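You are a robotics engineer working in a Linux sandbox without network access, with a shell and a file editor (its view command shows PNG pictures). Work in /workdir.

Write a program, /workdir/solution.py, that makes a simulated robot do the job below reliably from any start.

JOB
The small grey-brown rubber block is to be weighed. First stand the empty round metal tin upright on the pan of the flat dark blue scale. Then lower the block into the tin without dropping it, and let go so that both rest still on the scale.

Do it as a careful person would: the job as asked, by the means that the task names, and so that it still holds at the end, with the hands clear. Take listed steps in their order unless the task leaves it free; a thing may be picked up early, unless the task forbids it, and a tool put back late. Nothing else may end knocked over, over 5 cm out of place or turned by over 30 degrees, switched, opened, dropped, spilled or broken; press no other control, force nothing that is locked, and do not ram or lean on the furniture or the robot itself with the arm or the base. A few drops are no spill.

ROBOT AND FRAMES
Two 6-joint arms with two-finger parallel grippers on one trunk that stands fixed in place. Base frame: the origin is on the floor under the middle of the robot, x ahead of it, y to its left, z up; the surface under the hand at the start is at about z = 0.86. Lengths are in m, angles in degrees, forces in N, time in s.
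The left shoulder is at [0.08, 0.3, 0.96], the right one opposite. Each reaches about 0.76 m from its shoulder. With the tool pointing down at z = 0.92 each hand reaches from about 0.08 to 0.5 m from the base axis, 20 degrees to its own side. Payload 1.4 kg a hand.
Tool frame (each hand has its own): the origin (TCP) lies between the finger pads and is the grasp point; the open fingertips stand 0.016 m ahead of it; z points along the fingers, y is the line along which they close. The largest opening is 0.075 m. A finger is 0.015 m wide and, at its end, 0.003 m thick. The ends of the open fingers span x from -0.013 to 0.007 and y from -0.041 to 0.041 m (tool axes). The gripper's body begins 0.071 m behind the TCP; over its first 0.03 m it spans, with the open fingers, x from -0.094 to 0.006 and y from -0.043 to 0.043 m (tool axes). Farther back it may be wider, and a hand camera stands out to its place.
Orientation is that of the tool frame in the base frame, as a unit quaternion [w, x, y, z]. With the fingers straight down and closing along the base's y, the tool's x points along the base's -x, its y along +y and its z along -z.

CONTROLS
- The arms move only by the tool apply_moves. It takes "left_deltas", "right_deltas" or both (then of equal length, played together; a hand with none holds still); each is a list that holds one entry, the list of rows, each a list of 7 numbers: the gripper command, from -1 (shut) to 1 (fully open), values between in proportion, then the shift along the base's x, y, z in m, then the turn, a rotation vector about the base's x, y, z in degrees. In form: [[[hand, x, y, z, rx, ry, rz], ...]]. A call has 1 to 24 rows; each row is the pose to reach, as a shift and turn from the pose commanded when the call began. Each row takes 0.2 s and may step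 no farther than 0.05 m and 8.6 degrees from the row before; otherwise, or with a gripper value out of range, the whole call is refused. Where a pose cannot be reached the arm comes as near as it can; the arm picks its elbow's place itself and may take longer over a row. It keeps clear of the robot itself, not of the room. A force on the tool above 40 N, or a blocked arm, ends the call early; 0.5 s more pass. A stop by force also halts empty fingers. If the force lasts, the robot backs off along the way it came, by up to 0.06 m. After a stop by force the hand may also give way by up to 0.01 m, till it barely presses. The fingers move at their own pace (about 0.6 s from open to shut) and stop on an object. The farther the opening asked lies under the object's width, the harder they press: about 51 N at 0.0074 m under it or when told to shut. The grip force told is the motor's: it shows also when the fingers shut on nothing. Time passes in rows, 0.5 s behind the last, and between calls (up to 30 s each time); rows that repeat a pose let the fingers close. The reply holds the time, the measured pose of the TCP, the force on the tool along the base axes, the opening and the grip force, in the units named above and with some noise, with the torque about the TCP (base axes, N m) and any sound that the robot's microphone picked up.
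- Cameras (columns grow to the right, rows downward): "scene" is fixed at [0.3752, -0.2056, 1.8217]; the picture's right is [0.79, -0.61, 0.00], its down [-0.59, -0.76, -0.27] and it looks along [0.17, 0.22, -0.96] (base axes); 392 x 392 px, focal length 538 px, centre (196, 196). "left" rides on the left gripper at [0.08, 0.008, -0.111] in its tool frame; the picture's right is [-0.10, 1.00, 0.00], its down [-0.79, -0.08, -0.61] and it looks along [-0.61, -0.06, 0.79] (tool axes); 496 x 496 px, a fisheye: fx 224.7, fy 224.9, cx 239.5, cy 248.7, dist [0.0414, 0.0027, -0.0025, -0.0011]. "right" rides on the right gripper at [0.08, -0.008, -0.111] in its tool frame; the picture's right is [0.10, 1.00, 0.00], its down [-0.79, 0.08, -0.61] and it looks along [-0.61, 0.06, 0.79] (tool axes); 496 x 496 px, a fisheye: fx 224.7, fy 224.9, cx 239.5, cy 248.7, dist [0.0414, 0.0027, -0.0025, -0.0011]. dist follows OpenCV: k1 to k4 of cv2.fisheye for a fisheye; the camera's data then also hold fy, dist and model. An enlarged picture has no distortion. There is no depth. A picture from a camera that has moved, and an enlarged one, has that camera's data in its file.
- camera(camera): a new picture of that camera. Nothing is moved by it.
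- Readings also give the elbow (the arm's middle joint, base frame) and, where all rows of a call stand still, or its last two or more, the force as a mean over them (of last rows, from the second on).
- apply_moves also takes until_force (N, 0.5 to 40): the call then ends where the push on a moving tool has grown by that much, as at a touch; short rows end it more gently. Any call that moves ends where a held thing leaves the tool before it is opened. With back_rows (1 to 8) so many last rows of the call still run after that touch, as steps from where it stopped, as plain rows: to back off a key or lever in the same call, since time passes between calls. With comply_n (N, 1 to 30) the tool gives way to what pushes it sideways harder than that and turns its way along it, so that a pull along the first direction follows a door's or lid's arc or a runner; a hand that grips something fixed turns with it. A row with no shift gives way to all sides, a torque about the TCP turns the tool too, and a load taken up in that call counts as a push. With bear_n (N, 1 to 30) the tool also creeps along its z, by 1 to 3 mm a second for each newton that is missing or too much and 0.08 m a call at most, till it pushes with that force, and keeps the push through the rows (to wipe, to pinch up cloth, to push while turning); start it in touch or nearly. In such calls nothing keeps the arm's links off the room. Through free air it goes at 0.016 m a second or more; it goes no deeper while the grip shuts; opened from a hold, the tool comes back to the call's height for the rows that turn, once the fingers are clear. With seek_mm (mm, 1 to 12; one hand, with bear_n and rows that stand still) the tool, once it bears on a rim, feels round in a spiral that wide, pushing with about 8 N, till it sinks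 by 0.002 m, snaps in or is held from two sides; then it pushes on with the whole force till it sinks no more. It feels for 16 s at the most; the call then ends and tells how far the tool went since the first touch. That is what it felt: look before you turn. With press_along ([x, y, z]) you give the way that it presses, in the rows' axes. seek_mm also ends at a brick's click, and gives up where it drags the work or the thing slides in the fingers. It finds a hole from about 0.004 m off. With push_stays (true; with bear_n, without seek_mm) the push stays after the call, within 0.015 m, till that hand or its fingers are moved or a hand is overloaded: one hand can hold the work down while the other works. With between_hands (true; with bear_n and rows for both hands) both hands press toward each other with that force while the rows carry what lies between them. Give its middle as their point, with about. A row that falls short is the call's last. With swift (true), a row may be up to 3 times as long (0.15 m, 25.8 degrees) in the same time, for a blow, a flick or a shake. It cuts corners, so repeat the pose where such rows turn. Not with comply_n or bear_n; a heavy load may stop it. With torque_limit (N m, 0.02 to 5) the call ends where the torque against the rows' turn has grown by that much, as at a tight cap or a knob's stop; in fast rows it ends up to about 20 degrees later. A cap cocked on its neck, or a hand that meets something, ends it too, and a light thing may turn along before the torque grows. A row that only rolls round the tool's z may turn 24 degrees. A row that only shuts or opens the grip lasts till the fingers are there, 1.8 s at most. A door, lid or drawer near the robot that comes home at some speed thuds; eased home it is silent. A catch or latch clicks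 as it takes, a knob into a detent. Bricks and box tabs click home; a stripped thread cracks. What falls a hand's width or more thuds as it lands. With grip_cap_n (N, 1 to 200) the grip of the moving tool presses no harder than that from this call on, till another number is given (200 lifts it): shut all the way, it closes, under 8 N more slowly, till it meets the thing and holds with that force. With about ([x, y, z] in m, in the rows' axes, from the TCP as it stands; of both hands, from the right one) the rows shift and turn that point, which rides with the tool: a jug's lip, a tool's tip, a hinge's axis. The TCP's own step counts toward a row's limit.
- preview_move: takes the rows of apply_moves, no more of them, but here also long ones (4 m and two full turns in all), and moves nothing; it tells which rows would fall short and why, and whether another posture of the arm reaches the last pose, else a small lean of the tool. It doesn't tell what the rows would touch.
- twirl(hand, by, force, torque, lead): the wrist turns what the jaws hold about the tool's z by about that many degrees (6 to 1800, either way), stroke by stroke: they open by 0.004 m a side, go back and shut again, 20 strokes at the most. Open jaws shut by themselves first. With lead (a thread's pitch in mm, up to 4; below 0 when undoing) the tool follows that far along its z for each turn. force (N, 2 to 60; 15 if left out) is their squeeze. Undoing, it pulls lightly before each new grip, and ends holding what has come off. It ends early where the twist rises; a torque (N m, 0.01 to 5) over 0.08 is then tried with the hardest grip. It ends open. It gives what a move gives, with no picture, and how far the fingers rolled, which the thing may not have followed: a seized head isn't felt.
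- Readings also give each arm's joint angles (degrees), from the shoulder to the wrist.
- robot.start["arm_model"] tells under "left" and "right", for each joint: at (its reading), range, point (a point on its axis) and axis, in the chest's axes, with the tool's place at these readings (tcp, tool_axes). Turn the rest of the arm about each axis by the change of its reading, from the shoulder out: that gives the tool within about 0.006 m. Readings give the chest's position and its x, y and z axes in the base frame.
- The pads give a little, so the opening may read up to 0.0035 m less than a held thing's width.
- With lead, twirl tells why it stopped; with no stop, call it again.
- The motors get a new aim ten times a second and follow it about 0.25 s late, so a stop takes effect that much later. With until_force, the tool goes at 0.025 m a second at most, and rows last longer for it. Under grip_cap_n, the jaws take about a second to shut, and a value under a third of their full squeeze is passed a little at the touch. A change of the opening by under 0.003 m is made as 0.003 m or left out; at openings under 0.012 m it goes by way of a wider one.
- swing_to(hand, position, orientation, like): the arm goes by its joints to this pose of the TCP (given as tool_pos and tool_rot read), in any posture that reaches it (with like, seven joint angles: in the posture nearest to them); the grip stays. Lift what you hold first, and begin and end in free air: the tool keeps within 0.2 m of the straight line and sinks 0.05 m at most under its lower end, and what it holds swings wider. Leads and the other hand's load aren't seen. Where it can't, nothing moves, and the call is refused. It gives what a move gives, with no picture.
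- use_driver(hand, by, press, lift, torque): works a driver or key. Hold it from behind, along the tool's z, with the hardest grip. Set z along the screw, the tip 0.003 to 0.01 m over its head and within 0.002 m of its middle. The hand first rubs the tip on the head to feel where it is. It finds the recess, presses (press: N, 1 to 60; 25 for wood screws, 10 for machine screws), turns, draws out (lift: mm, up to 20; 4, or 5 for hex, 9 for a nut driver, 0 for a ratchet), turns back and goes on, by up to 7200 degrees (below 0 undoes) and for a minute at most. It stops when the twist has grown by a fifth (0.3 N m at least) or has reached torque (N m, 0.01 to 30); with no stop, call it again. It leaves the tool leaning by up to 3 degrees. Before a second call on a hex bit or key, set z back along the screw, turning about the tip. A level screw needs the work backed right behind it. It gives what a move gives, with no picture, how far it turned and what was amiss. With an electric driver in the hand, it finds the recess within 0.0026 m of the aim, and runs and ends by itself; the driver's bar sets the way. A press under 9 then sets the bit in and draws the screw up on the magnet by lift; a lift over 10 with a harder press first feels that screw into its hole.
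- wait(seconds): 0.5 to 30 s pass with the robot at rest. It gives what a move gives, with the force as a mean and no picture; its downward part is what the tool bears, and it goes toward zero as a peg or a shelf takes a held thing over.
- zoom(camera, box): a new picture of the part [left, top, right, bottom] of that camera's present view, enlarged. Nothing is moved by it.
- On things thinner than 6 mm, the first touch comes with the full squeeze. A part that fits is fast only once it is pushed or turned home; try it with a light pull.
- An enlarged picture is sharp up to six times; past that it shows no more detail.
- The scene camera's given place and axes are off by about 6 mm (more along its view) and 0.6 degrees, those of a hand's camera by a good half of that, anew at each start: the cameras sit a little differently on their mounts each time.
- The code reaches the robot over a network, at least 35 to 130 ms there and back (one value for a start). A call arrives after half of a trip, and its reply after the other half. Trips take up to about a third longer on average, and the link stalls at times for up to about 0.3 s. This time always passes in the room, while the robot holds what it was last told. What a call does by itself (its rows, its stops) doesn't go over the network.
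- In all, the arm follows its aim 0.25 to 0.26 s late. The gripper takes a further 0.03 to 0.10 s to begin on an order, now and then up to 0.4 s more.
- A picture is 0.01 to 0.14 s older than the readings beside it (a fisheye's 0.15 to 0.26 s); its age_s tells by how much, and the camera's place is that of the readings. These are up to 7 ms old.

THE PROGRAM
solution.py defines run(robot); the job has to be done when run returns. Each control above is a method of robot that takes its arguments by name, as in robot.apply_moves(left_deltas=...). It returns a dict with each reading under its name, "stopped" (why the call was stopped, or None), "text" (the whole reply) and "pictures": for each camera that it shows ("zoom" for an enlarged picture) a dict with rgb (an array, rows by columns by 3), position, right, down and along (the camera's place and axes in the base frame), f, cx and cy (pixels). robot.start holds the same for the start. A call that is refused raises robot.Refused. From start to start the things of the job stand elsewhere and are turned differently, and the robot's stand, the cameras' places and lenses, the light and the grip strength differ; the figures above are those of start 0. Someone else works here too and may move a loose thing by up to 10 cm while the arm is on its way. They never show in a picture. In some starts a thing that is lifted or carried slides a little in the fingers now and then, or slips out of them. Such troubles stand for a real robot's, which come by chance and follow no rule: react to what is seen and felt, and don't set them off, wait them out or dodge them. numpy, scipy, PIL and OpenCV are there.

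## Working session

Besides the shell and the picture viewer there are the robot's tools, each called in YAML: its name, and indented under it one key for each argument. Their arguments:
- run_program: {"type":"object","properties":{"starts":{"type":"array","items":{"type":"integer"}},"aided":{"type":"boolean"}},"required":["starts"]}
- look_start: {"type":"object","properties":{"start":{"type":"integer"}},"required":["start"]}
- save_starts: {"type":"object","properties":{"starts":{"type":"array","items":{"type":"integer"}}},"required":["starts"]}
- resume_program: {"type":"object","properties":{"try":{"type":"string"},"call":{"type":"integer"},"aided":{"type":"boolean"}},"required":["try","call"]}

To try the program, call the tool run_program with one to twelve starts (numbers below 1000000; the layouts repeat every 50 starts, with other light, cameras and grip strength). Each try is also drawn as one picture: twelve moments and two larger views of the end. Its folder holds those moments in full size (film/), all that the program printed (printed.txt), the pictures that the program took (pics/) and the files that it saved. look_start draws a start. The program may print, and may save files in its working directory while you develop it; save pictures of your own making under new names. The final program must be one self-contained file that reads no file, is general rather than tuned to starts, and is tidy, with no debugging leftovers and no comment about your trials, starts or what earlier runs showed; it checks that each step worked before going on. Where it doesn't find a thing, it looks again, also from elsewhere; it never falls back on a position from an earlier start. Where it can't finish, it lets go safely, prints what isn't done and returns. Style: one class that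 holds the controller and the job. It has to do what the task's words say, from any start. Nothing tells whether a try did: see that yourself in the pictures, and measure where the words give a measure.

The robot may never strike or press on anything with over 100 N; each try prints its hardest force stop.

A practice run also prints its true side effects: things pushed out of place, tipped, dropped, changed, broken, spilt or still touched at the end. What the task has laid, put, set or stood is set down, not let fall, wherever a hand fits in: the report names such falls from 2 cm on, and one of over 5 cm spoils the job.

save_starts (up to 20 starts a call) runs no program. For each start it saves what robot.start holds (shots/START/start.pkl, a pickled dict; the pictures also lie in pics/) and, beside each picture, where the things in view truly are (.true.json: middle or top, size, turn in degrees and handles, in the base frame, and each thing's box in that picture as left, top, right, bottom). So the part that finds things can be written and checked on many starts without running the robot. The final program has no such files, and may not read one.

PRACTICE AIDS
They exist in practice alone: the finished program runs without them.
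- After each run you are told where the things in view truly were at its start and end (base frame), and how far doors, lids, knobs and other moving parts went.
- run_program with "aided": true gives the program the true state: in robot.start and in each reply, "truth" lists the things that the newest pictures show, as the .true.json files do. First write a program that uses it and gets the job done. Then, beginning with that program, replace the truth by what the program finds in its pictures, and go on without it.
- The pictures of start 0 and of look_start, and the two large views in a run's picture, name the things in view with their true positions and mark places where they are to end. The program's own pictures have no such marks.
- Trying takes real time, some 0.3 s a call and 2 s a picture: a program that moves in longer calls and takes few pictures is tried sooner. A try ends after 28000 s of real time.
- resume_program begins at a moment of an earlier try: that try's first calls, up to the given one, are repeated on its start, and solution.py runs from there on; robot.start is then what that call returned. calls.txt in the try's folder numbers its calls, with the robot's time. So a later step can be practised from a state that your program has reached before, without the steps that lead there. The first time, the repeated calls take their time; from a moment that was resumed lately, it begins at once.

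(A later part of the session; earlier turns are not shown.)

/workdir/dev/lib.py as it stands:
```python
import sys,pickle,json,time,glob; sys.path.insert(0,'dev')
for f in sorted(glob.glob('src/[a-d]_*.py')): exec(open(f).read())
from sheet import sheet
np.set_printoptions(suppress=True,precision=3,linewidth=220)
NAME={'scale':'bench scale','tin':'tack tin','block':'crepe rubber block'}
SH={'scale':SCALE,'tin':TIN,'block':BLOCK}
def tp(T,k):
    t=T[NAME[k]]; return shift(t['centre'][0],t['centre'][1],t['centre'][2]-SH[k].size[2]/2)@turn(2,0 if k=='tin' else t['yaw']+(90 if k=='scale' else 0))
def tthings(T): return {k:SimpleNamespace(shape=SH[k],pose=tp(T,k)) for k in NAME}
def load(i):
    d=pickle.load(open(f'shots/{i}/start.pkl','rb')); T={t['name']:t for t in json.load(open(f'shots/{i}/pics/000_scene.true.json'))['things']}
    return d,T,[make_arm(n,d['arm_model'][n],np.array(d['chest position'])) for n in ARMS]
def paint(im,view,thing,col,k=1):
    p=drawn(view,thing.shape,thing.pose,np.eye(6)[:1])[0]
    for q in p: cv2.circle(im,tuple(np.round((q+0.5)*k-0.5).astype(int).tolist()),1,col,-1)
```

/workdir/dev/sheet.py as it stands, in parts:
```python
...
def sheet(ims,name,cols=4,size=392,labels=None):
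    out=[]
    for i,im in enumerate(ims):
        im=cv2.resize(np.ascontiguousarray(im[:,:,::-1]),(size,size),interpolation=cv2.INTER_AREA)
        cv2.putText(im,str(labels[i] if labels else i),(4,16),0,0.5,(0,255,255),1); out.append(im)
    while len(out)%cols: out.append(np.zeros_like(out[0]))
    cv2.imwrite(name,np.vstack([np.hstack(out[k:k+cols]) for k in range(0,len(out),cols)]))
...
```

run_program:
  starts: [64,65,66,67,68,69,70,71,73,74]
  aided: true

```text
start 64: the program ran to its end; ended at 225 s after 144 calls; force stops 0; side effects: none; picture: runs/013_start64/film.png
truly, at the start (base frame, m): tack tin middle [0.563, -0.066, 0.885], turned -125.0 degrees; bench scale pan top [0.492, 0.15, 0.882], turned -90.0 degrees; crepe rubber block middle [0.381, -0.157, 0.871], turned 12.0 degrees; tissue sheet middle [0.54, -0.41, 0.86], its own corners [[0.678, -0.553, 0.86], [0.662, -0.253, 0.86], [0.402, -0.267, 0.86], [0.418, -0.567, 0.86]], 100% lying open; bench scale middle [0.474, 0.15, 0.871], turned -90.0 degrees; bench scale tare button middle [0.373, 0.072, 0.883], slid to -0.0 (shut 0.0, open 0.002); inspection ticket middle [0.79, -0.26, 0.86], turned -87.0 degrees; inspection ticket middle [0.79, -0.37, 0.86], turned -89.0 degrees; inspection ticket middle [0.79, -0.15, 0.86], turned -89.0 degrees
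truly, at the end (base frame, m): tack tin middle [0.496, 0.15, 0.907], turned -87.0 degrees; bench scale pan top [0.492, 0.15, 0.882], turned -90.0 degrees; crepe rubber block middle [0.424, 0.01, 0.883], turned 0.0 degrees; tissue sheet middle [0.54, -0.41, 0.86], its own corners [[0.678, -0.553, 0.86], [0.662, -0.253, 0.86], [0.402, -0.267, 0.86], [0.418, -0.567, 0.86]], 100% lying open; bench scale middle [0.474, 0.15, 0.871], turned -90.0 degrees
truly, parts that move: bench scale tare button slides from 0 (shut) to 2 (open) mm: -0 at the start, -0 to -0 on the way, -0 at the end
STEP tin left c3.3 tilt45 lean6 final True goal[0.492 0.138 0.882] sl28/143
INJECT tin 7 10
Setback: the tin is not in the fingers
STEP tin right c3.4 tilt45 lean6 final True goal[0.492 0.138 0.882] sl27/25
STEP block right c2.9 tilt20 lean0 final False goal[ 0.4  -0.05  0.86] sl95/72
STEP block left c0.6 tilt20 lean0 final True goal[0.49  0.145 0.886] sl30/62
INJECT block 3 11
Setback: the block is not in the fingers
STEP tin left c15.7 tilt30 lean6 final True goal[0.492 0.138 0.882] sl94/92
STEP tin left c15.7 tilt30 lean6 final True goal[0.492 0.138 0.882] sl92/92
Setback: no way is found to move the block
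Setback: no way is found to move the block
Setback: no way is found to move the block
Not done: the block was not seen to rest in the tin.

start 65: the program ran to its end; ended at 190 s after 122 calls; force stops 0; side effects: none; picture: runs/013_start65/film.png
truly, at the start (base frame, m): tack tin middle [0.569, -0.059, 0.885], turned 161.0 degrees; bench scale pan top [0.564, 0.15, 0.882], turned -90.0 degrees; crepe rubber block middle [0.434, -0.053, 0.871], turned -137.0 degrees; tissue sheet middle [0.59, -0.41, 0.86], its own corners [[0.728, -0.553, 0.86], [0.712, -0.253, 0.86], [0.452, -0.267, 0.86], [0.468, -0.567, 0.86]], 100% lying open; bench scale tare button middle [0.445, 0.072, 0.883], slid to -0.0 (shut 0.0, open 0.002); bench scale middle [0.546, 0.15, 0.871], turned -90.0 degrees; inspection ticket middle [0.84, -0.26, 0.86], turned -87.0 degrees; inspection ticket middle [0.84, -0.37, 0.86], turned -89.0 degrees
truly, at the end (base frame, m): tack tin middle [0.561, 0.154, 0.907], turned -166.0 degrees; bench scale pan top [0.564, 0.15, 0.882], turned -90.0 degrees; crepe rubber block middle [0.561, 0.154, 0.897], turned 165.0 degrees; tissue sheet middle [0.59, -0.41, 0.86], its own corners [[0.728, -0.553, 0.86], [0.712, -0.253, 0.86], [0.452, -0.267, 0.86], [0.468, -0.567, 0.86]], 100% lying open; bench scale middle [0.546, 0.15, 0.871], turned -90.0 degrees
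truly, parts that move: bench scale tare button slides from 0 (shut) to 2 (open) mm: -0 at the start, -0 to -0 on the way, -0 at the end
STEP tin left c3.5 tilt45 lean6 final True goal[0.551 0.157 0.882] sl37/111
INJECT tin 2 10
Setback: the tin is not in the fingers
STEP tin left c3.9 tilt38 lean6 final True goal[0.551 0.157 0.882] sl28/81
STEP block right c3.1 tilt20 lean0 final False goal[ 0.44 -0.03  0.86] sl79/63
STEP block left c0.8 tilt25 lean0 final True goal[0.551 0.151 0.886] sl34/33
INJECT block 7 11
Setback: the block is not in the fingers
STEP block left c5.8 tilt30 lean0 final True goal[0.554 0.155 0.886] sl34/51
The tin stands on the pan, with the block in it.

start 66: the program ran to its end; ended at 406 s after 224 calls; force stops 0; side effects: none; picture: runs/013_start66/film.png
truly, at the start (base frame, m): tack tin middle [0.622, -0.081, 0.885], turned -120.0 degrees; bench scale pan top [0.548, 0.129, 0.882], turned -90.0 degrees; crepe rubber block middle [0.473, -0.044, 0.871], turned -175.0 degrees; bench scale tare button middle [0.429, 0.051, 0.883], slid to -0.0 (shut 0.0, open 0.002); bench scale middle [0.53, 0.129, 0.871], turned -90.0 degrees; tissue sheet middle [0.49, -0.61, 0.86], its own corners [[0.628, -0.753, 0.86], [0.612, -0.453, 0.86], [0.352, -0.467, 0.86], [0.368, -0.767, 0.86]], 100% lying open; inspection ticket middle [0.74, -0.35, 0.86], turned -89.0 degrees; inspection ticket middle [0.74, -0.46, 0.86], turned -87.0 degrees; inspection ticket middle [0.74, -0.57, 0.86], turned -89.0 degrees
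truly, at the end (base frame, m): tack tin middle [0.552, 0.132, 0.907], turned -39.0 degrees; bench scale pan top [0.548, 0.129, 0.882], turned -90.0 degrees; crepe rubber block middle [0.552, 0.132, 0.897], turned 165.0 degrees; tissue sheet middle [0.49, -0.61, 0.86], its own corners [[0.628, -0.753, 0.86], [0.612, -0.453, 0.86], [0.352, -0.467, 0.86], [0.368, -0.767, 0.86]], 100% lying open
truly, parts that move: bench scale tare button slides from 0 (shut) to 2 (open) mm: -0 at the start, -0 to -0 on the way, -0 at the end; detector switch turns from 0 (shut) to 90 (open) degrees: 0 at the start, 0 to 0 on the way, 0 at the end
STEP tin right c2.8 tilt50 lean6 final True goal[0.544 0.142 0.882] sl63/27
INJECT tin 3 10
Setback: the tin is not in the fingers
STEP tin left c2.5 tilt45 lean6 final True goal[0.553 0.142 0.882] sl27/107
Setback: the tin is not where it was
STEP tin left c3.5 tilt38 lean14 final True goal[0.553 0.142 0.882] sl20/77
Setback: the tin is not where it was
STEP tin right c3.9 tilt45 lean6 final True goal[0.535 0.131 0.882] sl43/17
Setback: the tin is not where it was
STEP tin left c4.5 tilt45 lean6 final True goal[0.553 0.142 0.882] sl27/107
Setback: the tin is not where it was
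STEP tin right c4.9 tilt50 lean6 final True goal[0.544 0.142 0.882] sl64/23
Setback: the tin is not where it was
STEP tin left c5.4 tilt50 lean6 final True goal[0.553 0.142 0.882] sl32/128
Setback: the tin is not where it was
STEP tin right c5.9 tilt45 lean6 final True goal[0.535 0.131 0.882] sl43/17
Setback: the tin is not where it was
STEP tin left c6.0 tilt38 lean14 final True goal[0.553 0.142 0.882] sl20/77
Setback: the tin is not where it was
STEP tin left c6.5 tilt30 lean22 final True goal[0.553 0.142 0.882] sl26/44
Setback: the tin is not where it was
STEP tin right c6.5 tilt38 lean6 final False goal[ 0.46 -0.13  0.86] sl29/129
STEP tin right c6.2 tilt30 lean6 final False goal[ 0.46 -0.13  0.86] sl108/107
STEP tin right c6.2 tilt30 lean6 final False goal[ 0.46 -0.13  0.86] sl108/107
STEP tin left c6.2 tilt20 lean14 final True goal[0.553 0.142 0.882] sl26/26
STEP block left c2.1 tilt30 lean0 final True goal[0.557 0.146 0.886] sl24/52
INJECT block 2 11
Setback: the block is not in the fingers
STEP block left c7.1 tilt34 lean0 final True goal[0.557 0.146 0.886] sl25/68
Not done: the block was not seen to rest in the tin.

start 67: the program ran to its end; ended at 195 s after 125 calls; force stops 0; side effects: none; picture: runs/013_start67/film.png
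truly, at the start (base frame, m): tack tin middle [0.735, -0.09, 0.885], turned -82.0 degrees; bench scale pan top [0.598, 0.178, 0.882], turned -90.0 degrees; crepe rubber block middle [0.425, -0.126, 0.871], turned 93.0 degrees; bench scale tare button middle [0.479, 0.1, 0.883], slid to -0.0 (shut 0.0, open 0.002); tissue sheet middle [0.54, -0.46, 0.86], its own corners [[0.678, -0.603, 0.86], [0.662, -0.303, 0.86], [0.402, -0.317, 0.86], [0.418, -0.617, 0.86]], 100% lying open; bench scale middle [0.58, 0.178, 0.871], turned -90.0 degrees; inspection ticket middle [0.79, -0.31, 0.86], turned -87.0 degrees; inspection ticket middle [0.79, -0.2, 0.86], turned -89.0 degrees; inspection ticket middle [0.79, -0.42, 0.86], turned -89.0 degrees
truly, at the end (base frame, m): tack tin middle [0.608, 0.176, 0.907], turned -4.0 degrees; bench scale pan top [0.598, 0.178, 0.882], turned -90.0 degrees; crepe rubber block middle [0.608, 0.176, 0.897], turned 165.0 degrees; tissue sheet middle [0.54, -0.46, 0.86], its own corners [[0.678, -0.603, 0.86], [0.662, -0.303, 0.86], [0.402, -0.317, 0.86], [0.418, -0.617, 0.86]], 100% lying open; bench scale tare button middle [0.479, 0.1, 0.883], slid to -0.0 (shut 0.0, open 0.002); bench scale middle [0.58, 0.178, 0.871], turned -90.0 degrees
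truly, parts that move: bench scale tare button slides from 0 (shut) to 2 (open) mm: -0 at the start, -0 to -0 on the way, -0 at the end; detector switch turns from 0 (shut) to 90 (open) degrees: 0 at the start, 0 to 0 on the way, 0 at the end
STEP tin right c7.3 tilt50 lean30 final False goal[ 0.48 -0.03  0.86] sl19/148
STEP tin left c1.5 tilt30 lean6 final True goal[0.602 0.175 0.882] sl50/30
INJECT tin 6 11
Setback: the tin is not in the fingers
STEP tin left c2.1 tilt38 lean6 final True goal[0.602 0.175 0.882] sl75/67
STEP block left c1.8 tilt30 lean0 final True goal[0.613 0.173 0.886] sl21/27
INJECT block 5 16
Setback: the block is not in the fingers
STEP block left c2.4 tilt34 lean0 final True goal[0.612 0.172 0.886] sl49/43
The tin stands on the pan, with the block in it.

start 68: the program ran to its end; ended at 234 s after 147 calls; force stops 0; side effects: none; picture: runs/013_start68/film.png
truly, at the start (base frame, m): tack tin middle [0.616, -0.211, 0.885], turned 40.0 degrees; bench scale pan top [0.598, 0.131, 0.882], turned -90.0 degrees; crepe rubber block middle [0.465, -0.146, 0.871], turned -95.0 degrees; tissue sheet middle [0.54, -0.46, 0.86], its own corners [[0.678, -0.603, 0.86], [0.662, -0.303, 0.86], [0.402, -0.317, 0.86], [0.418, -0.617, 0.86]], 100% lying open; bench scale middle [0.58, 0.131, 0.871], turned -90.0 degrees; bench scale tare button middle [0.479, 0.053, 0.883], slid to -0.0 (shut 0.0, open 0.002); inspection ticket middle [0.79, -0.31, 0.86], turned -87.0 degrees; inspection ticket middle [0.79, -0.2, 0.86], turned -89.0 degrees
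truly, at the end (base frame, m): tack tin middle [0.583, 0.132, 0.907], turned 75.0 degrees; bench scale pan top [0.598, 0.131, 0.882], turned -90.0 degrees; crepe rubber block middle [0.514, -0.007, 0.884], turned -179.0 degrees; tissue sheet middle [0.54, -0.46, 0.86], its own corners [[0.678, -0.603, 0.86], [0.662, -0.303, 0.86], [0.402, -0.317, 0.86], [0.418, -0.617, 0.86]], 100% lying open
truly, parts that move: bench scale tare button slides from 0 (shut) to 2 (open) mm: -0 at the start, -0 to -0 on the way, -0 at the end; detector switch turns from 0 (shut) to 90 (open) degrees: 0 at the start, 0 to 0 on the way, 0 at the end
STEP tin right c7.5 tilt50 lean6 final True goal[0.563 0.121 0.882] sl107/15
INJECT tin 10 14
Setback: the tin is not in the fingers
STEP tin left c5.7 tilt38 lean6 final True goal[0.571 0.132 0.882] sl26/43
STEP block right c5.3 tilt25 lean0 final False goal[ 0.48 -0.07  0.86] sl64/44
STEP block left c2.2 tilt34 lean0 final True goal[0.57  0.131 0.886] sl19/36
INJECT block 4 12
Setback: the block is not in the fingers
STEP tin left c17.2 tilt30 lean6 final True goal[0.571 0.132 0.882] sl29/28
STEP tin left c17.3 tilt30 lean6 final True goal[0.571 0.132 0.882] sl28/28
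Setback: no way is found to move the block
Setback: no way is found to move the block
Setback: no way is found to move the block
Not done: the block was not seen to rest in the tin.

start 69: the program ran to its end; ended at 164 s after 105 calls; force stops 0; side effects: none; picture: runs/013_start69/film.png
truly, at the start (base frame, m): tack tin middle [0.449, -0.228, 0.885], turned -27.0 degrees; bench scale pan top [0.452, 0.1, 0.882], turned -90.0 degrees; crepe rubber block middle [0.391, -0.109, 0.871], turned -174.0 degrees; bench scale middle [0.434, 0.1, 0.871], turned -90.0 degrees; tissue sheet middle [0.49, -0.46, 0.86], its own corners [[0.628, -0.603, 0.86], [0.612, -0.303, 0.86], [0.352, -0.317, 0.86], [0.368, -0.617, 0.86]], 100% lying open; bench scale tare button middle [0.333, 0.022, 0.883], slid to -0.0 (shut 0.0, open 0.002); ink pad middle [0.754, 0.07, 0.868], turned -90.0 degrees; inspection ticket middle [0.74, -0.31, 0.86], turned -87.0 degrees; inspection ticket middle [0.74, -0.2, 0.86], turned -89.0 degrees
truly, at the end (base frame, m): tack tin middle [0.455, 0.106, 0.907], turned 34.0 degrees; bench scale pan top [0.452, 0.1, 0.882], turned -90.0 degrees; crepe rubber block middle [0.452, 0.107, 0.912], turned 154.0 degrees; tissue sheet middle [0.49, -0.46, 0.86], its own corners [[0.628, -0.603, 0.86], [0.612, -0.303, 0.86], [0.352, -0.317, 0.86], [0.368, -0.617, 0.86]], 100% lying open; bench scale middle [0.434, 0.1, 0.871], turned -90.0 degrees
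truly, parts that move: bench scale tare button slides from 0 (shut) to 2 (open) mm: -0 at the start, -0 to -0 on the way, -0 at the end; detector switch turns from 0 (shut) to 90 (open) degrees: 0 at the start, 0 to 0 on the way, 0 at the end
STEP tin right c1.6 tilt30 lean6 final True goal[0.456 0.105 0.882] sl120/30
INJECT tin 8 14
Setback: the tin is not in the fingers
STEP tin left c1.7 tilt38 lean6 final True goal[0.456 0.105 0.882] sl29/133
Setback: the tin is not where it was
STEP tin right c2.2 tilt38 lean6 final True goal[0.456 0.105 0.882] sl139/46
STEP block left c1.6 tilt30 lean0 final True goal[0.455 0.111 0.886] sl25/116
INJECT block 5 12
Setback: the block is not in the fingers
STEP block left c1.6 tilt20 lean0 final True goal[0.455 0.111 0.886] sl30/74
The tin stands on the pan, with the block in it.

start 70: the program ran to its end; ended at 149 s after 96 calls; force stops 0; side effects: none; picture: runs/013_start70/film.png
truly, at the start (base frame, m): tack tin middle [0.515, -0.269, 0.885], turned 89.0 degrees; bench scale pan top [0.598, -0.04, 0.882], turned -90.0 degrees; crepe rubber block middle [0.396, -0.258, 0.871], turned -154.0 degrees; bench scale tare button middle [0.479, -0.118, 0.883], slid to -0.0 (shut 0.0, open 0.002); tissue sheet middle [0.54, -0.51, 0.86], its own corners [[0.678, -0.653, 0.86], [0.662, -0.353, 0.86], [0.402, -0.367, 0.86], [0.418, -0.667, 0.86]], 100% lying open; bench scale middle [0.58, -0.04, 0.871], turned -90.0 degrees
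truly, at the end (base frame, m): tack tin middle [0.59, -0.042, 0.907], turned 90.0 degrees; bench scale pan top [0.598, -0.04, 0.882], turned -90.0 degrees; crepe rubber block middle [0.589, -0.041, 0.897], turned -159.0 degrees; tissue sheet middle [0.54, -0.51, 0.86], its own corners [[0.678, -0.653, 0.86], [0.662, -0.353, 0.86], [0.402, -0.367, 0.86], [0.418, -0.667, 0.86]], 100% lying open
truly, parts that move: bench scale tare button slides from 0 (shut) to 2 (open) mm: -0 at the start, -0 to -0 on the way, -0 at the end; detector switch turns from 0 (shut) to 90 (open) degrees: 0 at the start, 0 to 0 on the way, 0 at the end
STEP tin right c3.5 tilt38 lean6 final True goal[ 0.569 -0.037  0.882] sl130/41
INJECT tin 2 11
Setback: the tin is not in the fingers
STEP tin right c4.0 tilt30 lean6 final True goal[ 0.569 -0.037  0.882] sl107/26
STEP block right c2.4 tilt34 lean0 final True goal[ 0.572 -0.035  0.886] sl75/23
INJECT block 9 13
Setback: the block is not in the fingers
STEP block right c7.9 tilt34 lean0 final True goal[ 0.574 -0.032  0.886] sl81/20
The tin stands on the pan, with the block in it.

start 71: the program ran to its end; ended at 185 s after 119 calls; force stops 0; side effects: none; picture: runs/013_start71/film.png
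truly, at the start (base frame, m): tack tin middle [0.69, -0.138, 0.885], turned 89.0 degrees; bench scale pan top [0.598, 0.143, 0.882], turned -90.0 degrees; crepe rubber block middle [0.528, -0.069, 0.871], turned 67.0 degrees; tissue sheet middle [0.54, -0.46, 0.86], its own corners [[0.678, -0.603, 0.86], [0.662, -0.303, 0.86], [0.402, -0.317, 0.86], [0.418, -0.617, 0.86]], 100% lying open; bench scale middle [0.58, 0.143, 0.871], turned -90.0 degrees; bench scale tare button middle [0.479, 0.065, 0.883], slid to -0.0 (shut 0.0, open 0.002); inspection ticket middle [0.79, -0.31, 0.86], turned -87.0 degrees; inspection ticket middle [0.79, -0.2, 0.86], turned -89.0 degrees; inspection ticket middle [0.79, -0.42, 0.86], turned -89.0 degrees
truly, at the end (base frame, m): tack tin middle [0.601, 0.188, 0.907], turned 101.0 degrees; bench scale pan top [0.598, 0.143, 0.882], turned -90.0 degrees; crepe rubber block middle [0.598, 0.145, 0.943], turned -11.0 degrees; tissue sheet middle [0.54, -0.46, 0.86], its own corners [[0.678, -0.603, 0.86], [0.662, -0.303, 0.86], [0.402, -0.317, 0.86], [0.418, -0.617, 0.86]], 100% lying open
truly, parts that move: bench scale tare button slides from 0 (shut) to 2 (open) mm: -0 at the start, -0 to -0 on the way, -0 at the end; detector switch turns from 0 (shut) to 90 (open) degrees: 0 at the start, 0 to 0 on the way, 0 at the end
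STEP tin right c6.1 tilt50 lean6 final True goal[0.565 0.133 0.882] sl36/21
INJECT tin 10 13
Setback: the tin is not in the fingers
STEP tin left c4.3 tilt30 lean6 final True goal[0.573 0.155 0.882] sl26/34
STEP block right c3.9 tilt30 lean0 final False goal[ 0.5  -0.03  0.86] sl40/51
STEP block left c1.2 tilt30 lean0 final True goal[0.576 0.155 0.886] sl23/35
INJECT block 7 11
Setback: the block is not in the fingers
STEP tin left c5.4 tilt30 lean6 final True goal[0.59  0.2   0.882] sl31/34
Setback: no way is found to move the block
Setback: no way is found to move the block
Setback: no way is found to move the block
Not done: the block was not seen to rest in the tin.

start 73: the program ran to its end; ended at 298 s after 183 calls; force stops 0; side effects: none; picture: runs/013_start73/film.png
truly, at the start (base frame, m): tack tin middle [0.654, -0.115, 0.885], turned -84.0 degrees; bench scale pan top [0.56, 0.1, 0.882], turned -90.0 degrees; crepe rubber block middle [0.515, -0.136, 0.871], turned 90.0 degrees; tissue sheet middle [0.54, -0.46, 0.86], its own corners [[0.678, -0.603, 0.86], [0.662, -0.303, 0.86], [0.402, -0.317, 0.86], [0.418, -0.617, 0.86]], 100% lying open; bench scale middle [0.542, 0.1, 0.871], turned -90.0 degrees; bench scale tare button middle [0.441, 0.022, 0.883], slid to -0.0 (shut 0.0, open 0.002); inspection ticket middle [0.79, -0.31, 0.86], turned -87.0 degrees; inspection ticket middle [0.79, -0.2, 0.86], turned -89.0 degrees; inspection ticket middle [0.79, -0.42, 0.86], turned -89.0 degrees
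truly, at the end (base frame, m): tack tin middle [0.562, 0.103, 0.907], turned -71.0 degrees; bench scale pan top [0.56, 0.1, 0.882], turned -90.0 degrees; crepe rubber block middle [0.562, 0.103, 0.897], turned -21.0 degrees; tissue sheet middle [0.54, -0.46, 0.86], its own corners [[0.678, -0.603, 0.86], [0.662, -0.303, 0.86], [0.402, -0.317, 0.86], [0.418, -0.617, 0.86]], 100% lying open
truly, parts that move: bench scale tare button slides from 0 (shut) to 2 (open) mm: -0 at the start, -0 to -0 on the way, -0 at the end; detector switch turns from 0 (shut) to 90 (open) degrees: 0 at the start, 0 to 0 on the way, 0 at the end
STEP tin right c5.0 tilt50 lean6 final True goal[0.554 0.102 0.882] sl31/32
INJECT tin 7 11
Setback: the tin is not in the fingers
STEP tin left c4.6 tilt38 lean6 final True goal[0.554 0.102 0.882] sl33/75
STEP block right c4.5 tilt25 lean0 final False goal[ 0.46 -0.09  0.86] sl29/66
STEP block left c1.2 tilt30 lean0 final True goal[0.559 0.103 0.886] sl23/40
Setback: the block is not where it was
STEP block left c4.0 tilt42 lean0 final False goal[ 0.46 -0.09  0.86] sl23/76
STEP block left c2.3 tilt34 lean0 final True goal[0.558 0.103 0.886] sl46/56
INJECT block 3 12
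Setback: the block is not in the fingers
STEP block right c9.0 tilt46 lean2 final False goal[ 0.46 -0.09  0.86] sl35/66
STEP block left c3.2 tilt30 lean0 final True goal[0.558 0.103 0.886] sl23/40
The tin stands on the pan, with the block in it.

start 74: the program ran to its end; ended at 173 s after 109 calls; force stops 0; side effects: none; picture: runs/013_start74/film.png
truly, at the start (base frame, m): tack tin middle [0.665, -0.029, 0.885], turned -97.0 degrees; bench scale pan top [0.648, 0.311, 0.882], turned -90.0 degrees; crepe rubber block middle [0.484, 0.048, 0.871], turned 22.0 degrees; bench scale tare button middle [0.529, 0.233, 0.883], slid to -0.0 (shut 0.0, open 0.002); tissue sheet middle [0.59, -0.41, 0.86], its own corners [[0.728, -0.553, 0.86], [0.712, -0.253, 0.86], [0.452, -0.267, 0.86], [0.468, -0.567, 0.86]], 100% lying open; bench scale middle [0.63, 0.311, 0.871], turned -90.0 degrees; inspection ticket middle [0.84, -0.37, 0.86], turned -89.0 degrees
truly, at the end (base frame, m): tack tin middle [0.627, 0.312, 0.907], turned -103.0 degrees; bench scale pan top [0.648, 0.311, 0.882], turned -90.0 degrees; crepe rubber block middle [0.627, 0.312, 0.897], turned 0.0 degrees; tissue sheet middle [0.59, -0.41, 0.86], its own corners [[0.728, -0.553, 0.86], [0.712, -0.253, 0.86], [0.452, -0.267, 0.86], [0.468, -0.567, 0.86]], 100% lying open; bench scale tare button middle [0.529, 0.233, 0.883], slid to -0.0 (shut 0.0, open 0.002); bench scale middle [0.63, 0.311, 0.871], turned -90.0 degrees
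truly, parts that move: bench scale tare button slides from 0 (shut) to 2 (open) mm: -0 at the start, -0 to -0 on the way, -0 at the end
STEP tin left c5.4 tilt50 lean22 final True goal[0.626 0.317 0.882] sl26/94
INJECT tin 8 14
Setback: the tin is not in the fingers
STEP tin left c4.4 tilt45 lean13 final True goal[0.626 0.317 0.882] sl32/74
STEP block left c3.1 tilt34 lean0 final True goal[0.634 0.318 0.886] sl64/19
Setback: the block is not where it was
STEP block left c4.0 tilt38 lean0 final True goal[0.635 0.316 0.886] sl46/34
INJECT block 6 15
Setback: the block is not in the fingers
STEP block left c4.8 tilt34 lean0 final True goal[0.634 0.318 0.886] sl45/19
The tin stands on the pan, with the block in it.
```

```bash
cd /workdir && for k in 64 68 71 66; do echo == $k; grep -E -A3 'INJECT' runs/013_start$k/dbg.txt | grep -oE 'tin\[.*' | sed -n '2p;4p'; grep -E 'SURVEY' runs/013_start$k/dbg.txt | cut -c1-220 | uniq | tail -n +2 | head -8; done; grep -E 'fit .* tin|SEEN tin|STEP|SETBACK' runs/013_start66/dbg.txt | sed -n 8,60p | cut -c1-150
```

```text
== 64
tin[0.515, 0.108, 0.907]t0f0.882 block[0.381, -0.157, 0.871]t0f0.86
tin[0.494, 0.156, 0.907]t0f0.882 block[0.424, 0.01, 0.883]t31f0.86
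SURVEY {'scale': ([0.474, 0.138, 0.871], 0, 0, 0.57, 0.022), 'tin': ([0.509, 0.097, 0.907], 0, 0, 0.64, 0.05), 'block': ([0.378, -0.165, 0.871], 10, 0, 0.6, 0.022)} {'tin': 72, 'block': 119}
SURVEY {'scale': ([0.474, 0.138, 0.871], 0, 0, 0.57, 0.022), 'tin': ([0.487, 0.145, 0.907], 0, 0, 0.67, 0.05), 'block': ([0.378, -0.165, 0.871], 13, 0, 0.62, 0.022)} {'tin': 72, 'block': 120}
SURVEY {'scale': ([0.474, 0.138, 0.871], 0, 0, 0.57, 0.022), 'tin': ([0.49, 0.145, 0.907], 0, 0, 0.64, 0.05), 'block': ([0.398, -0.05, 0.871], 1, 0, 0.64, 0.022)} {'tin': 75, 'block': 119}
SURVEY {'scale': ([0.474, 0.138, 0.871], 0, 0, 0.57, 0.022), 'tin': ([0.487, 0.145, 0.907], 0, 0, 0.68, 0.05), 'block': ([0.425, -0.005, 0.871], -1, 0, 0.51, 0.022)} {'tin': 83, 'block': 118}
SURVEY {'scale': ([0.474, 0.138, 0.871], 0, 0, 0.57, 0.022), 'tin': ([0.493, 0.138, 0.907], 0, 0, 0.64, 0.05), 'block': ([0.425, -0.005, 0.871], -1, 0, 0.51, 0.022)} {'tin': 83, 'block': 118}
SURVEY {'scale': ([0.474, 0.138, 0.871], 0, 0, 0.57, 0.022), 'tin': ([0.488, 0.139, 0.907], 0, 0, 0.68, 0.05), 'block': ([0.425, -0.005, 0.871], -1, 0, 0.51, 0.022)} {'tin': 82, 'block': 118}
SURVEY {'scale': ([0.474, 0.138, 0.871], 0, 0, 0.57, 0.022), 'tin': ([0.489, 0.14, 0.907], 0, 0, 0.68, 0.05), 'block': ([0.425, -0.005, 0.871], -1, 0, 0.51, 0.022)} {'tin': 81, 'block': 118}
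SURVEY {'scale': ([0.474, 0.138, 0.871], 0, 0, 0.57, 0.022), 'tin': ([0.488, 0.139, 0.907], 0, 0, 0.68, 0.05), 'block': ([0.425, -0.005, 0.871], -1, 0, 0.51, 0.022)} {'tin': 81, 'block': 118}
== 68
tin[0.601, 0.055, 0.907]t0f0.882 block[0.465, -0.146, 0.871]t0f0.86
tin[0.583, 0.133, 0.907]t0f0.882 block[0.514, -0.007, 0.884]t35f0.86
SURVEY {'scale': ([0.571, 0.132, 0.871], 0, 0, 0.59, 0.022), 'tin': ([0.589, 0.056, 0.907], 0, 0, 0.67, 0.05), 'block': ([0.457, -0.144, 0.871], 85, 0, 0.61, 0.022)} {'tin': 40, 'block': 76}
SURVEY {'scale': ([0.571, 0.132, 0.871], 0, 0, 0.59, 0.022), 'tin': ([0.57, 0.132, 0.907], 0, 0, 0.67, 0.05), 'block': ([0.457, -0.144, 0.871], 85, 0, 0.61, 0.022)} {'tin': 40, 'block': 79}
SURVEY {'scale': ([0.571, 0.132, 0.871], 0, 0, 0.59, 0.022), 'tin': ([0.57, 0.131, 0.907], 0, 0, 0.67, 0.05), 'block': ([0.482, -0.073, 0.871], -31, 0, 0.59, 0.022)} {'tin': 38, 'block': 78}
SURVEY {'scale': ([0.571, 0.132, 0.871], 0, 0, 0.59, 0.022), 'tin': ([0.57, 0.132, 0.907], 0, 0, 0.68, 0.05), 'block': ([0.508, -0.004, 0.871], 1, 0, 0.59, 0.022)} {'tin': 55, 'block': 80}
SURVEY {'scale': ([0.571, 0.132, 0.871], 0, 0, 0.59, 0.022), 'tin': ([0.57, 0.128, 0.907], 0, 0, 0.68, 0.05), 'block': ([0.508, -0.005, 0.871], 0, 0, 0.61, 0.022)} {'tin': 55, 'block': 80}
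SURVEY {'scale': ([0.571, 0.132, 0.871], 0, 0, 0.59, 0.022), 'tin': ([0.57, 0.13, 0.907], 0, 0, 0.7, 0.05), 'block': ([0.508, -0.005, 0.871], 0, 0, 0.61, 0.022)} {'tin': 55, 'block': 80}
SURVEY {'scale': ([0.571, 0.132, 0.871], 0, 0, 0.59, 0.022), 'tin': ([0.57, 0.13, 0.907], 0, 0, 0.69, 0.05), 'block': ([0.507, -0.005, 0.871], 0, 0, 0.6, 0.022)} {'tin': 55, 'block': 81}
SURVEY {'scale': ([0.571, 0.132, 0.871], 0, 0, 0.59, 0.022), 'tin': ([0.57, 0.13, 0.907], 0, 0, 0.69, 0.05), 'block': ([0.508, -0.005, 0.871], 0, 0, 0.58, 0.022)} {'tin': 55, 'block': 80}
== 71
tin[0.591, 0.096, 0.907]t0f0.882 block[0.528, -0.069, 0.871]t0f0.86
tin[0.584, 0.142, 0.907]t0f0.882 block[0.576, 0.1, 0.943]t0f0.932
SURVEY {'scale': ([0.572, 0.155, 0.871], 1, 0, 0.61, 0.022), 'tin': ([0.583, 0.109, 0.907], 0, 0, 0.66, 0.05), 'block': ([0.522, -0.056, 0.871], 68, 0, 0.66, 0.022)} {'tin': 38, 'block': 80}
SURVEY {'scale': ([0.572, 0.155, 0.871], 1, 0, 0.61, 0.022), 'tin': ([0.576, 0.155, 0.907], 0, 0, 0.65, 0.05), 'block': ([0.522, -0.056, 0.871], 68, 0, 0.66, 0.022)} {'tin': 38, 'block': 80}
SURVEY {'scale': ([0.572, 0.155, 0.871], 1, 0, 0.61, 0.022), 'tin': ([0.576, 0.155, 0.907], 0, 0, 0.65, 0.05), 'block': ([0.504, -0.026, 0.871], -15, 0, 0.67, 0.022)} {'tin': 51, 'block': 80}
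SURVEY {'scale': ([0.572, 0.155, 0.871], 1, 0, 0.61, 0.022), 'tin': ([0.577, 0.157, 0.907], 0, 0, 0.57, 0.05), 'block': ([0.58, 0.111, 0.893], -22, 0, 0.84, 0.022)} {'tin': 72, 'block': 80}
SURVEY {'scale': ([0.572, 0.155, 0.871], 1, 0, 0.61, 0.022), 'tin': ([0.592, 0.202, 0.907], 0, 0, 0.57, 0.05), 'block': ([0.602, 0.158, 0.893], -11, 0, 0.83, 0.022)} {'tin': 73, 'block': 80}
SURVEY {'scale': ([0.572, 0.155, 0.871], 1, 0, 0.61, 0.022), 'tin': ([0.592, 0.202, 0.907], 0, 0, 0.57, 0.05), 'block': ([0.602, 0.159, 0.893], -10, 0, 0.83, 0.022)} {'tin': 73, 'block': 80}
SURVEY {'scale': ([0.572, 0.155, 0.871], 1, 0, 0.61, 0.022), 'tin': ([0.592, 0.201, 0.907], 0, 0, 0.57, 0.05), 'block': ([0.602, 0.159, 0.893], -11, 0, 0.83, 0.022)} {'tin': 72, 'block': 80}
== 66
tin[0.603, -0.039, 0.896]t14f0.855 block[0.473, -0.044, 0.871]t0f0.86
tin[0.551, 0.132, 0.907]t0f0.882 block[0.488, -0.029, 0.871]t0f0.86
SURVEY {'scale': ([0.535, 0.142, 0.871], 0, 0, 0.55, 0.022), 'tin': ([0.607, -0.032, 0.885], 0, 0, 0.8, 0.05), 'block': ([0.478, -0.031, 0.871], 5, 0, 0.62, 0.022)} {'tin': 63, 'block': 58}
SURVEY {'scale': ([0.535, 0.142, 0.871], 0, 0, 0.55, 0.022), 'tin': ([0.607, -0.032, 0.885], 0, 0, 0.8, 0.05), 'block': ([0.477, -0.031, 0.871], 5, 0, 0.62, 0.022)} {'tin': 63, 'block': 58}
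SURVEY {'scale': ([0.535, 0.142, 0.871], 0, 0, 0.55, 0.022), 'tin': ([0.607, -0.032, 0.885], 0, 0, 0.8, 0.05), 'block': ([0.477, -0.031, 0.871], 5, 0, 0.63, 0.022)} {'tin': 63, 'block': 58}
SURVEY {'scale': ([0.535, 0.142, 0.871], 0, 0, 0.55, 0.022), 'tin': ([0.607, -0.032, 0.885], 0, 0, 0.8, 0.05), 'block': ([0.478, -0.031, 0.871], 5, 0, 0.62, 0.022)} {'tin': 63, 'block': 58}
SURVEY {'scale': ([0.535, 0.142, 0.871], 0, 0, 0.55, 0.022), 'tin': ([0.607, -0.032, 0.885], 0, 0, 0.8, 0.05), 'block': ([0.477, -0.031, 0.871], 5, 0, 0.62, 0.022)} {'tin': 63, 'block': 58}
SURVEY {'scale': ([0.535, 0.142, 0.871], 0, 0, 0.55, 0.022), 'tin': ([0.607, -0.032, 0.885], 0, 0, 0.8, 0.05), 'block': ([0.477, -0.031, 0.871], 5, 0, 0.61, 0.022)} {'tin': 63, 'block': 58}
SURVEY {'scale': ([0.535, 0.142, 0.871], 0, 0, 0.55, 0.022), 'tin': ([0.607, -0.032, 0.885], 0, 0, 0.8, 0.05), 'block': ([0.478, -0.031, 0.871], 5, 0, 0.62, 0.022)} {'tin': 63, 'block': 58}
SURVEY {'scale': ([0.535, 0.142, 0.871], 0, 0, 0.55, 0.022), 'tin': ([0.456, -0.133, 0.885], 0, 0, 0.81, 0.05), 'block': ([0.478, -0.031, 0.871], 5, 0, 0.6, 0.022)} {'tin': 42, 'block': 36}
STEP tin left c2.5 tilt45 lean6 final True goal[0.553 0.142 0.882] sl27/107
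     fit 9 tin m0.34 sh1.00 su3.6 [-13.3  12.1 -10.1  -0.1  -1.7   0. ]
SETBACK the tin is not where it was
STEP tin left c3.5 tilt38 lean14 final True goal[0.553 0.142 0.882] sl20/77
     fit 11 tin m0.31 sh1.00 su1.6 [ 4.   3.7  2.9  0.2 -1.5  0. ]
SETBACK the tin is not where it was
STEP tin right c3.9 tilt45 lean6 final True goal[0.535 0.131 0.882] sl43/17
     fit 13 tin m0.43 sh1.00 su3.8 [11.  10.1 -3.   2.4  3.1  0. ]
SETBACK the tin is not where it was
STEP tin left c4.5 tilt45 lean6 final True goal[0.553 0.142 0.882] sl27/107
     fit 15 tin m0.33 sh1.00 su4.0 [-10.8  13.6 -13.2   0.5  -0.3   0. ]
SETBACK the tin is not where it was
STEP tin right c4.9 tilt50 lean6 final True goal[0.544 0.142 0.882] sl64/23
     fit 17 tin m0.40 sh1.00 su3.2 [ 3.2  5.2 12.4  0.6  0.   0. ]
SETBACK the tin is not where it was
STEP tin left c5.4 tilt50 lean6 final True goal[0.553 0.142 0.882] sl32/128
     fit 19 tin m0.26 sh1.00 su1.8 [ 8.1  2.   2.7  0.2 -1.6  0. ]
SETBACK the tin is not where it was
STEP tin right c5.9 tilt45 lean6 final True goal[0.535 0.131 0.882] sl43/17
     fit 21 tin m0.43 sh1.00 su4.5 [20.9 11.2 -9.5  0.3  2.9  0. ]
SETBACK the tin is not where it was
STEP tin left c6.0 tilt38 lean14 final True goal[0.553 0.142 0.882] sl20/77
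     fit 23 tin m0.29 sh1.00 su1.8 [ 3.3  4.8  3.7  0.8 -1.3  0. ]
SETBACK the tin is not where it was
STEP tin left c6.5 tilt30 lean22 final True goal[0.553 0.142 0.882] sl26/44
     fit 25 tin m0.32 sh1.00 su1.2 [ 1.7  5.2  2.5  0.7 -0.6  0. ]
SETBACK the tin is not where it was
STEP tin right c6.5 tilt38 lean6 final False goal[ 0.46 -0.13  0.86] sl29/129
     fit 27 tin m0.45 sh1.00 su4.4 [22.2  6.  -7.7  1.2  3.1  0. ]
 SEEN tin [ 0.63  -0.026  0.877] off 25 0.028
     fit 28 tin m0.53 sh0.97 su2.2 [-1.6  9.1 -3.5  4.4  7.  -0. ]
 SEEN tin [ 0.632 -0.019  0.873] off 8 0.009
     fit 29 tin m0.65 sh1.00 su3.0 [ 2.  -0.9 11.6  1.4 -4.9  0. ]
     fit 30 tin m0.64 sh1.00 su1.4 [-0.5 -1.3  0.3  0.1  1.2 -0. ]
STEP tin right c6.2 tilt30 lean6 final False goal[ 0.46 -0.13  0.86] sl108/107
     fit 32 tin m0.69 sh1.00 su1.0 [7.  3.6 0.8 0.1 0.3 0. ]
 SEEN tin [ 0.463 -0.129  0.886] off 8 0.028
     fit 33 tin m0.72 sh0.93 su0.4 [-0.1  0.5  1.   0.   0.3 -0. ]
 SEEN tin [ 0.463 -0.129  0.887] off 1 0.009
     fit 34 tin m0.62 sh1.00 su1.8 [ 2.8 -0.3  1.8  0.8 -0.4 -0. ]
     fit 35 tin m0.63 sh1.00 su0.2 [-0.1 -0.1  0.3  0.1 -0.1 -0. ]
STEP tin right c6.2 tilt30 lean6 final False goal[ 0.46 -0.13  0.86] sl108/107
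     fit 37 tin m0.68 sh1.00 su1.0 [ 6.8  3.3  1.  -0.1  0.3  0. ]
 SEEN tin [ 0.462 -0.131  0.886] off 8 0.028
     fit 38 tin m0.71 sh0.93 su0.5 [-0.7  0.6  1.1  0.1  0.4  0. ]
 SEEN tin [ 0.461 -0.13   0.887] off 1 0.009
     fit 39 tin m0.64 sh1.00 su1.7 [ 1.  -1.4 -0.1 -0.2  0.5 -0. ]
     fit 40 tin m0.62 sh1.00 su0.2 [ 0.1 -0.3  0.  -0.1 -0.   0. ]
STEP tin left c6.2 tilt20 lean14 final True goal[0.553 0.142 0.882] sl26/26
     fit 42 tin m0.68 sh1.00 su1.7 [ 3.4  2.5  3.1 -1.2  1.1  0. ]
 SEEN tin [ 0.457 -0.131  0.888] off 6 0.028
     fit 43 tin m0.66 sh0.94 su0.5 [ 0.7  1.   1.2  0.3 -0.3  0. ]
 SEEN tin [ 0.458 -0.13   0.889] off 2 0.009
```

```bash
cd /workdir && cat dev/show.py dev/sheet.py; for k in 64 68 71 66; do ls runs/013_start$k/pics | grep scene.png | tr '\n' ' '; echo; done
```

```text
exec(open('dev/lib.py').read())
# usage: show.py run[:views] ...   draws fits on views
ims=[];lab=[]
for a in sys.argv[1:]:
    run,_,idx=a.partition(':'); PICS,FITS=pickle.load(open(f'runs/{run}/log.pkl','rb'))
    for n in ([int(i) for i in idx.split(',')] if idx else range(len(PICS))):
        v=make_view(PICS[n]); im=cv2.resize(np.ascontiguousarray(PICS[n]['rgb']),None,fx=2,fy=2,interpolation=cv2.INTER_CUBIC); t=''
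        F=[f for f in FITS if f['view']==n]
        for name in('scale','tin','block','fingers'):
            G=[f for f in F if f['name']==name]
            if not G: continue
            f=max(G,key=lambda f:f['match']); v.pose=f['vpose']
            sh={'scale':SCALE,'tin':TIN,'fingers':FINGERS}.get(name) or rubber(*f['size'][1:])
            paint(im,v,SimpleNamespace(shape=sh,pose=f['pose']),{'scale':(255,255,0),'tin':(255,0,0)}.get(name,(0,255,0)),2); t+=' %s%.2f'%(name[0],f['match'])
        if v.dist is not None: im=im[60:760,130:830]
        ims.append(im); lab.append(f'{run[4:]}:{n}{t}')
sheet(ims,'v.png',4,490,lab)
import sys,pickle,numpy as np,cv2
def sheet(ims,name,cols=4,size=392,labels=None):
    out=[]
    for i,im in enumerate(ims):
        im=cv2.resize(np.ascontiguousarray(im[:,:,::-1]),(size,size),interpolation=cv2.INTER_AREA)
        cv2.putText(im,str(labels[i] if labels else i),(4,16),0,0.5,(0,255,255),1); out.append(im)
    while len(out)%cols: out.append(np.zeros_like(out[0]))
    cv2.imwrite(name,np.vstack([np.hstack(out[k:k+cols]) for k in range(0,len(out),cols)]))
def pic(d): return list(d['pictures'].values())[0]
000_scene.png 004_scene.png 035_scene.png 065_scene.png 094_scene.png 117_scene.png 144_scene.png 170_scene.png 171_scene.png 172_scene.png 
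000_scene.png 004_scene.png 036_scene.png 067_scene.png 097_scene.png 120_scene.png 148_scene.png 174_scene.png 175_scene.png 176_scene.png 
000_scene.png 004_scene.png 034_scene.png 061_scene.png 090_scene.png 110_scene.png 139_scene.png 140_scene.png 141_scene.png 
000_scene.png 004_scene.png 036_scene.png 044_scene.png 052_scene.png 060_scene.png 068_scene.png 076_scene.png 084_scene.png 091_scene.png 098_scene.png 105_scene.png 132_scene.png 159_scene.png 184_scene.png 209_scene.png 227_scene.png 
```

```bash
cd /workdir && python - <<'EOF'
import sys; sys.path.insert(0,'dev')
from sheet import *
ims=[];lab=[]
for k,p in((64,'117'),(68,'120'),(71,'110'),(66,'036')):
    im=cv2.imread(f'runs/013_start{k}/pics/{p}_scene.png')[:,:,::-1]
    ims.append(cv2.resize(im[60:360,40:340],None,fx=2,fy=2,interpolation=cv2.INTER_CUBIC)); lab.append(k)
import pickle
P,F=pickle.load(open('runs/013_start66/log.pkl','rb'))
ims+=[P[9]['rgb'],P[13]['rgb']]; lab+=['66:9','66:13']
sheet(ims,'v.png',3,450,lab)
EOF
```

```text
(no output)
```

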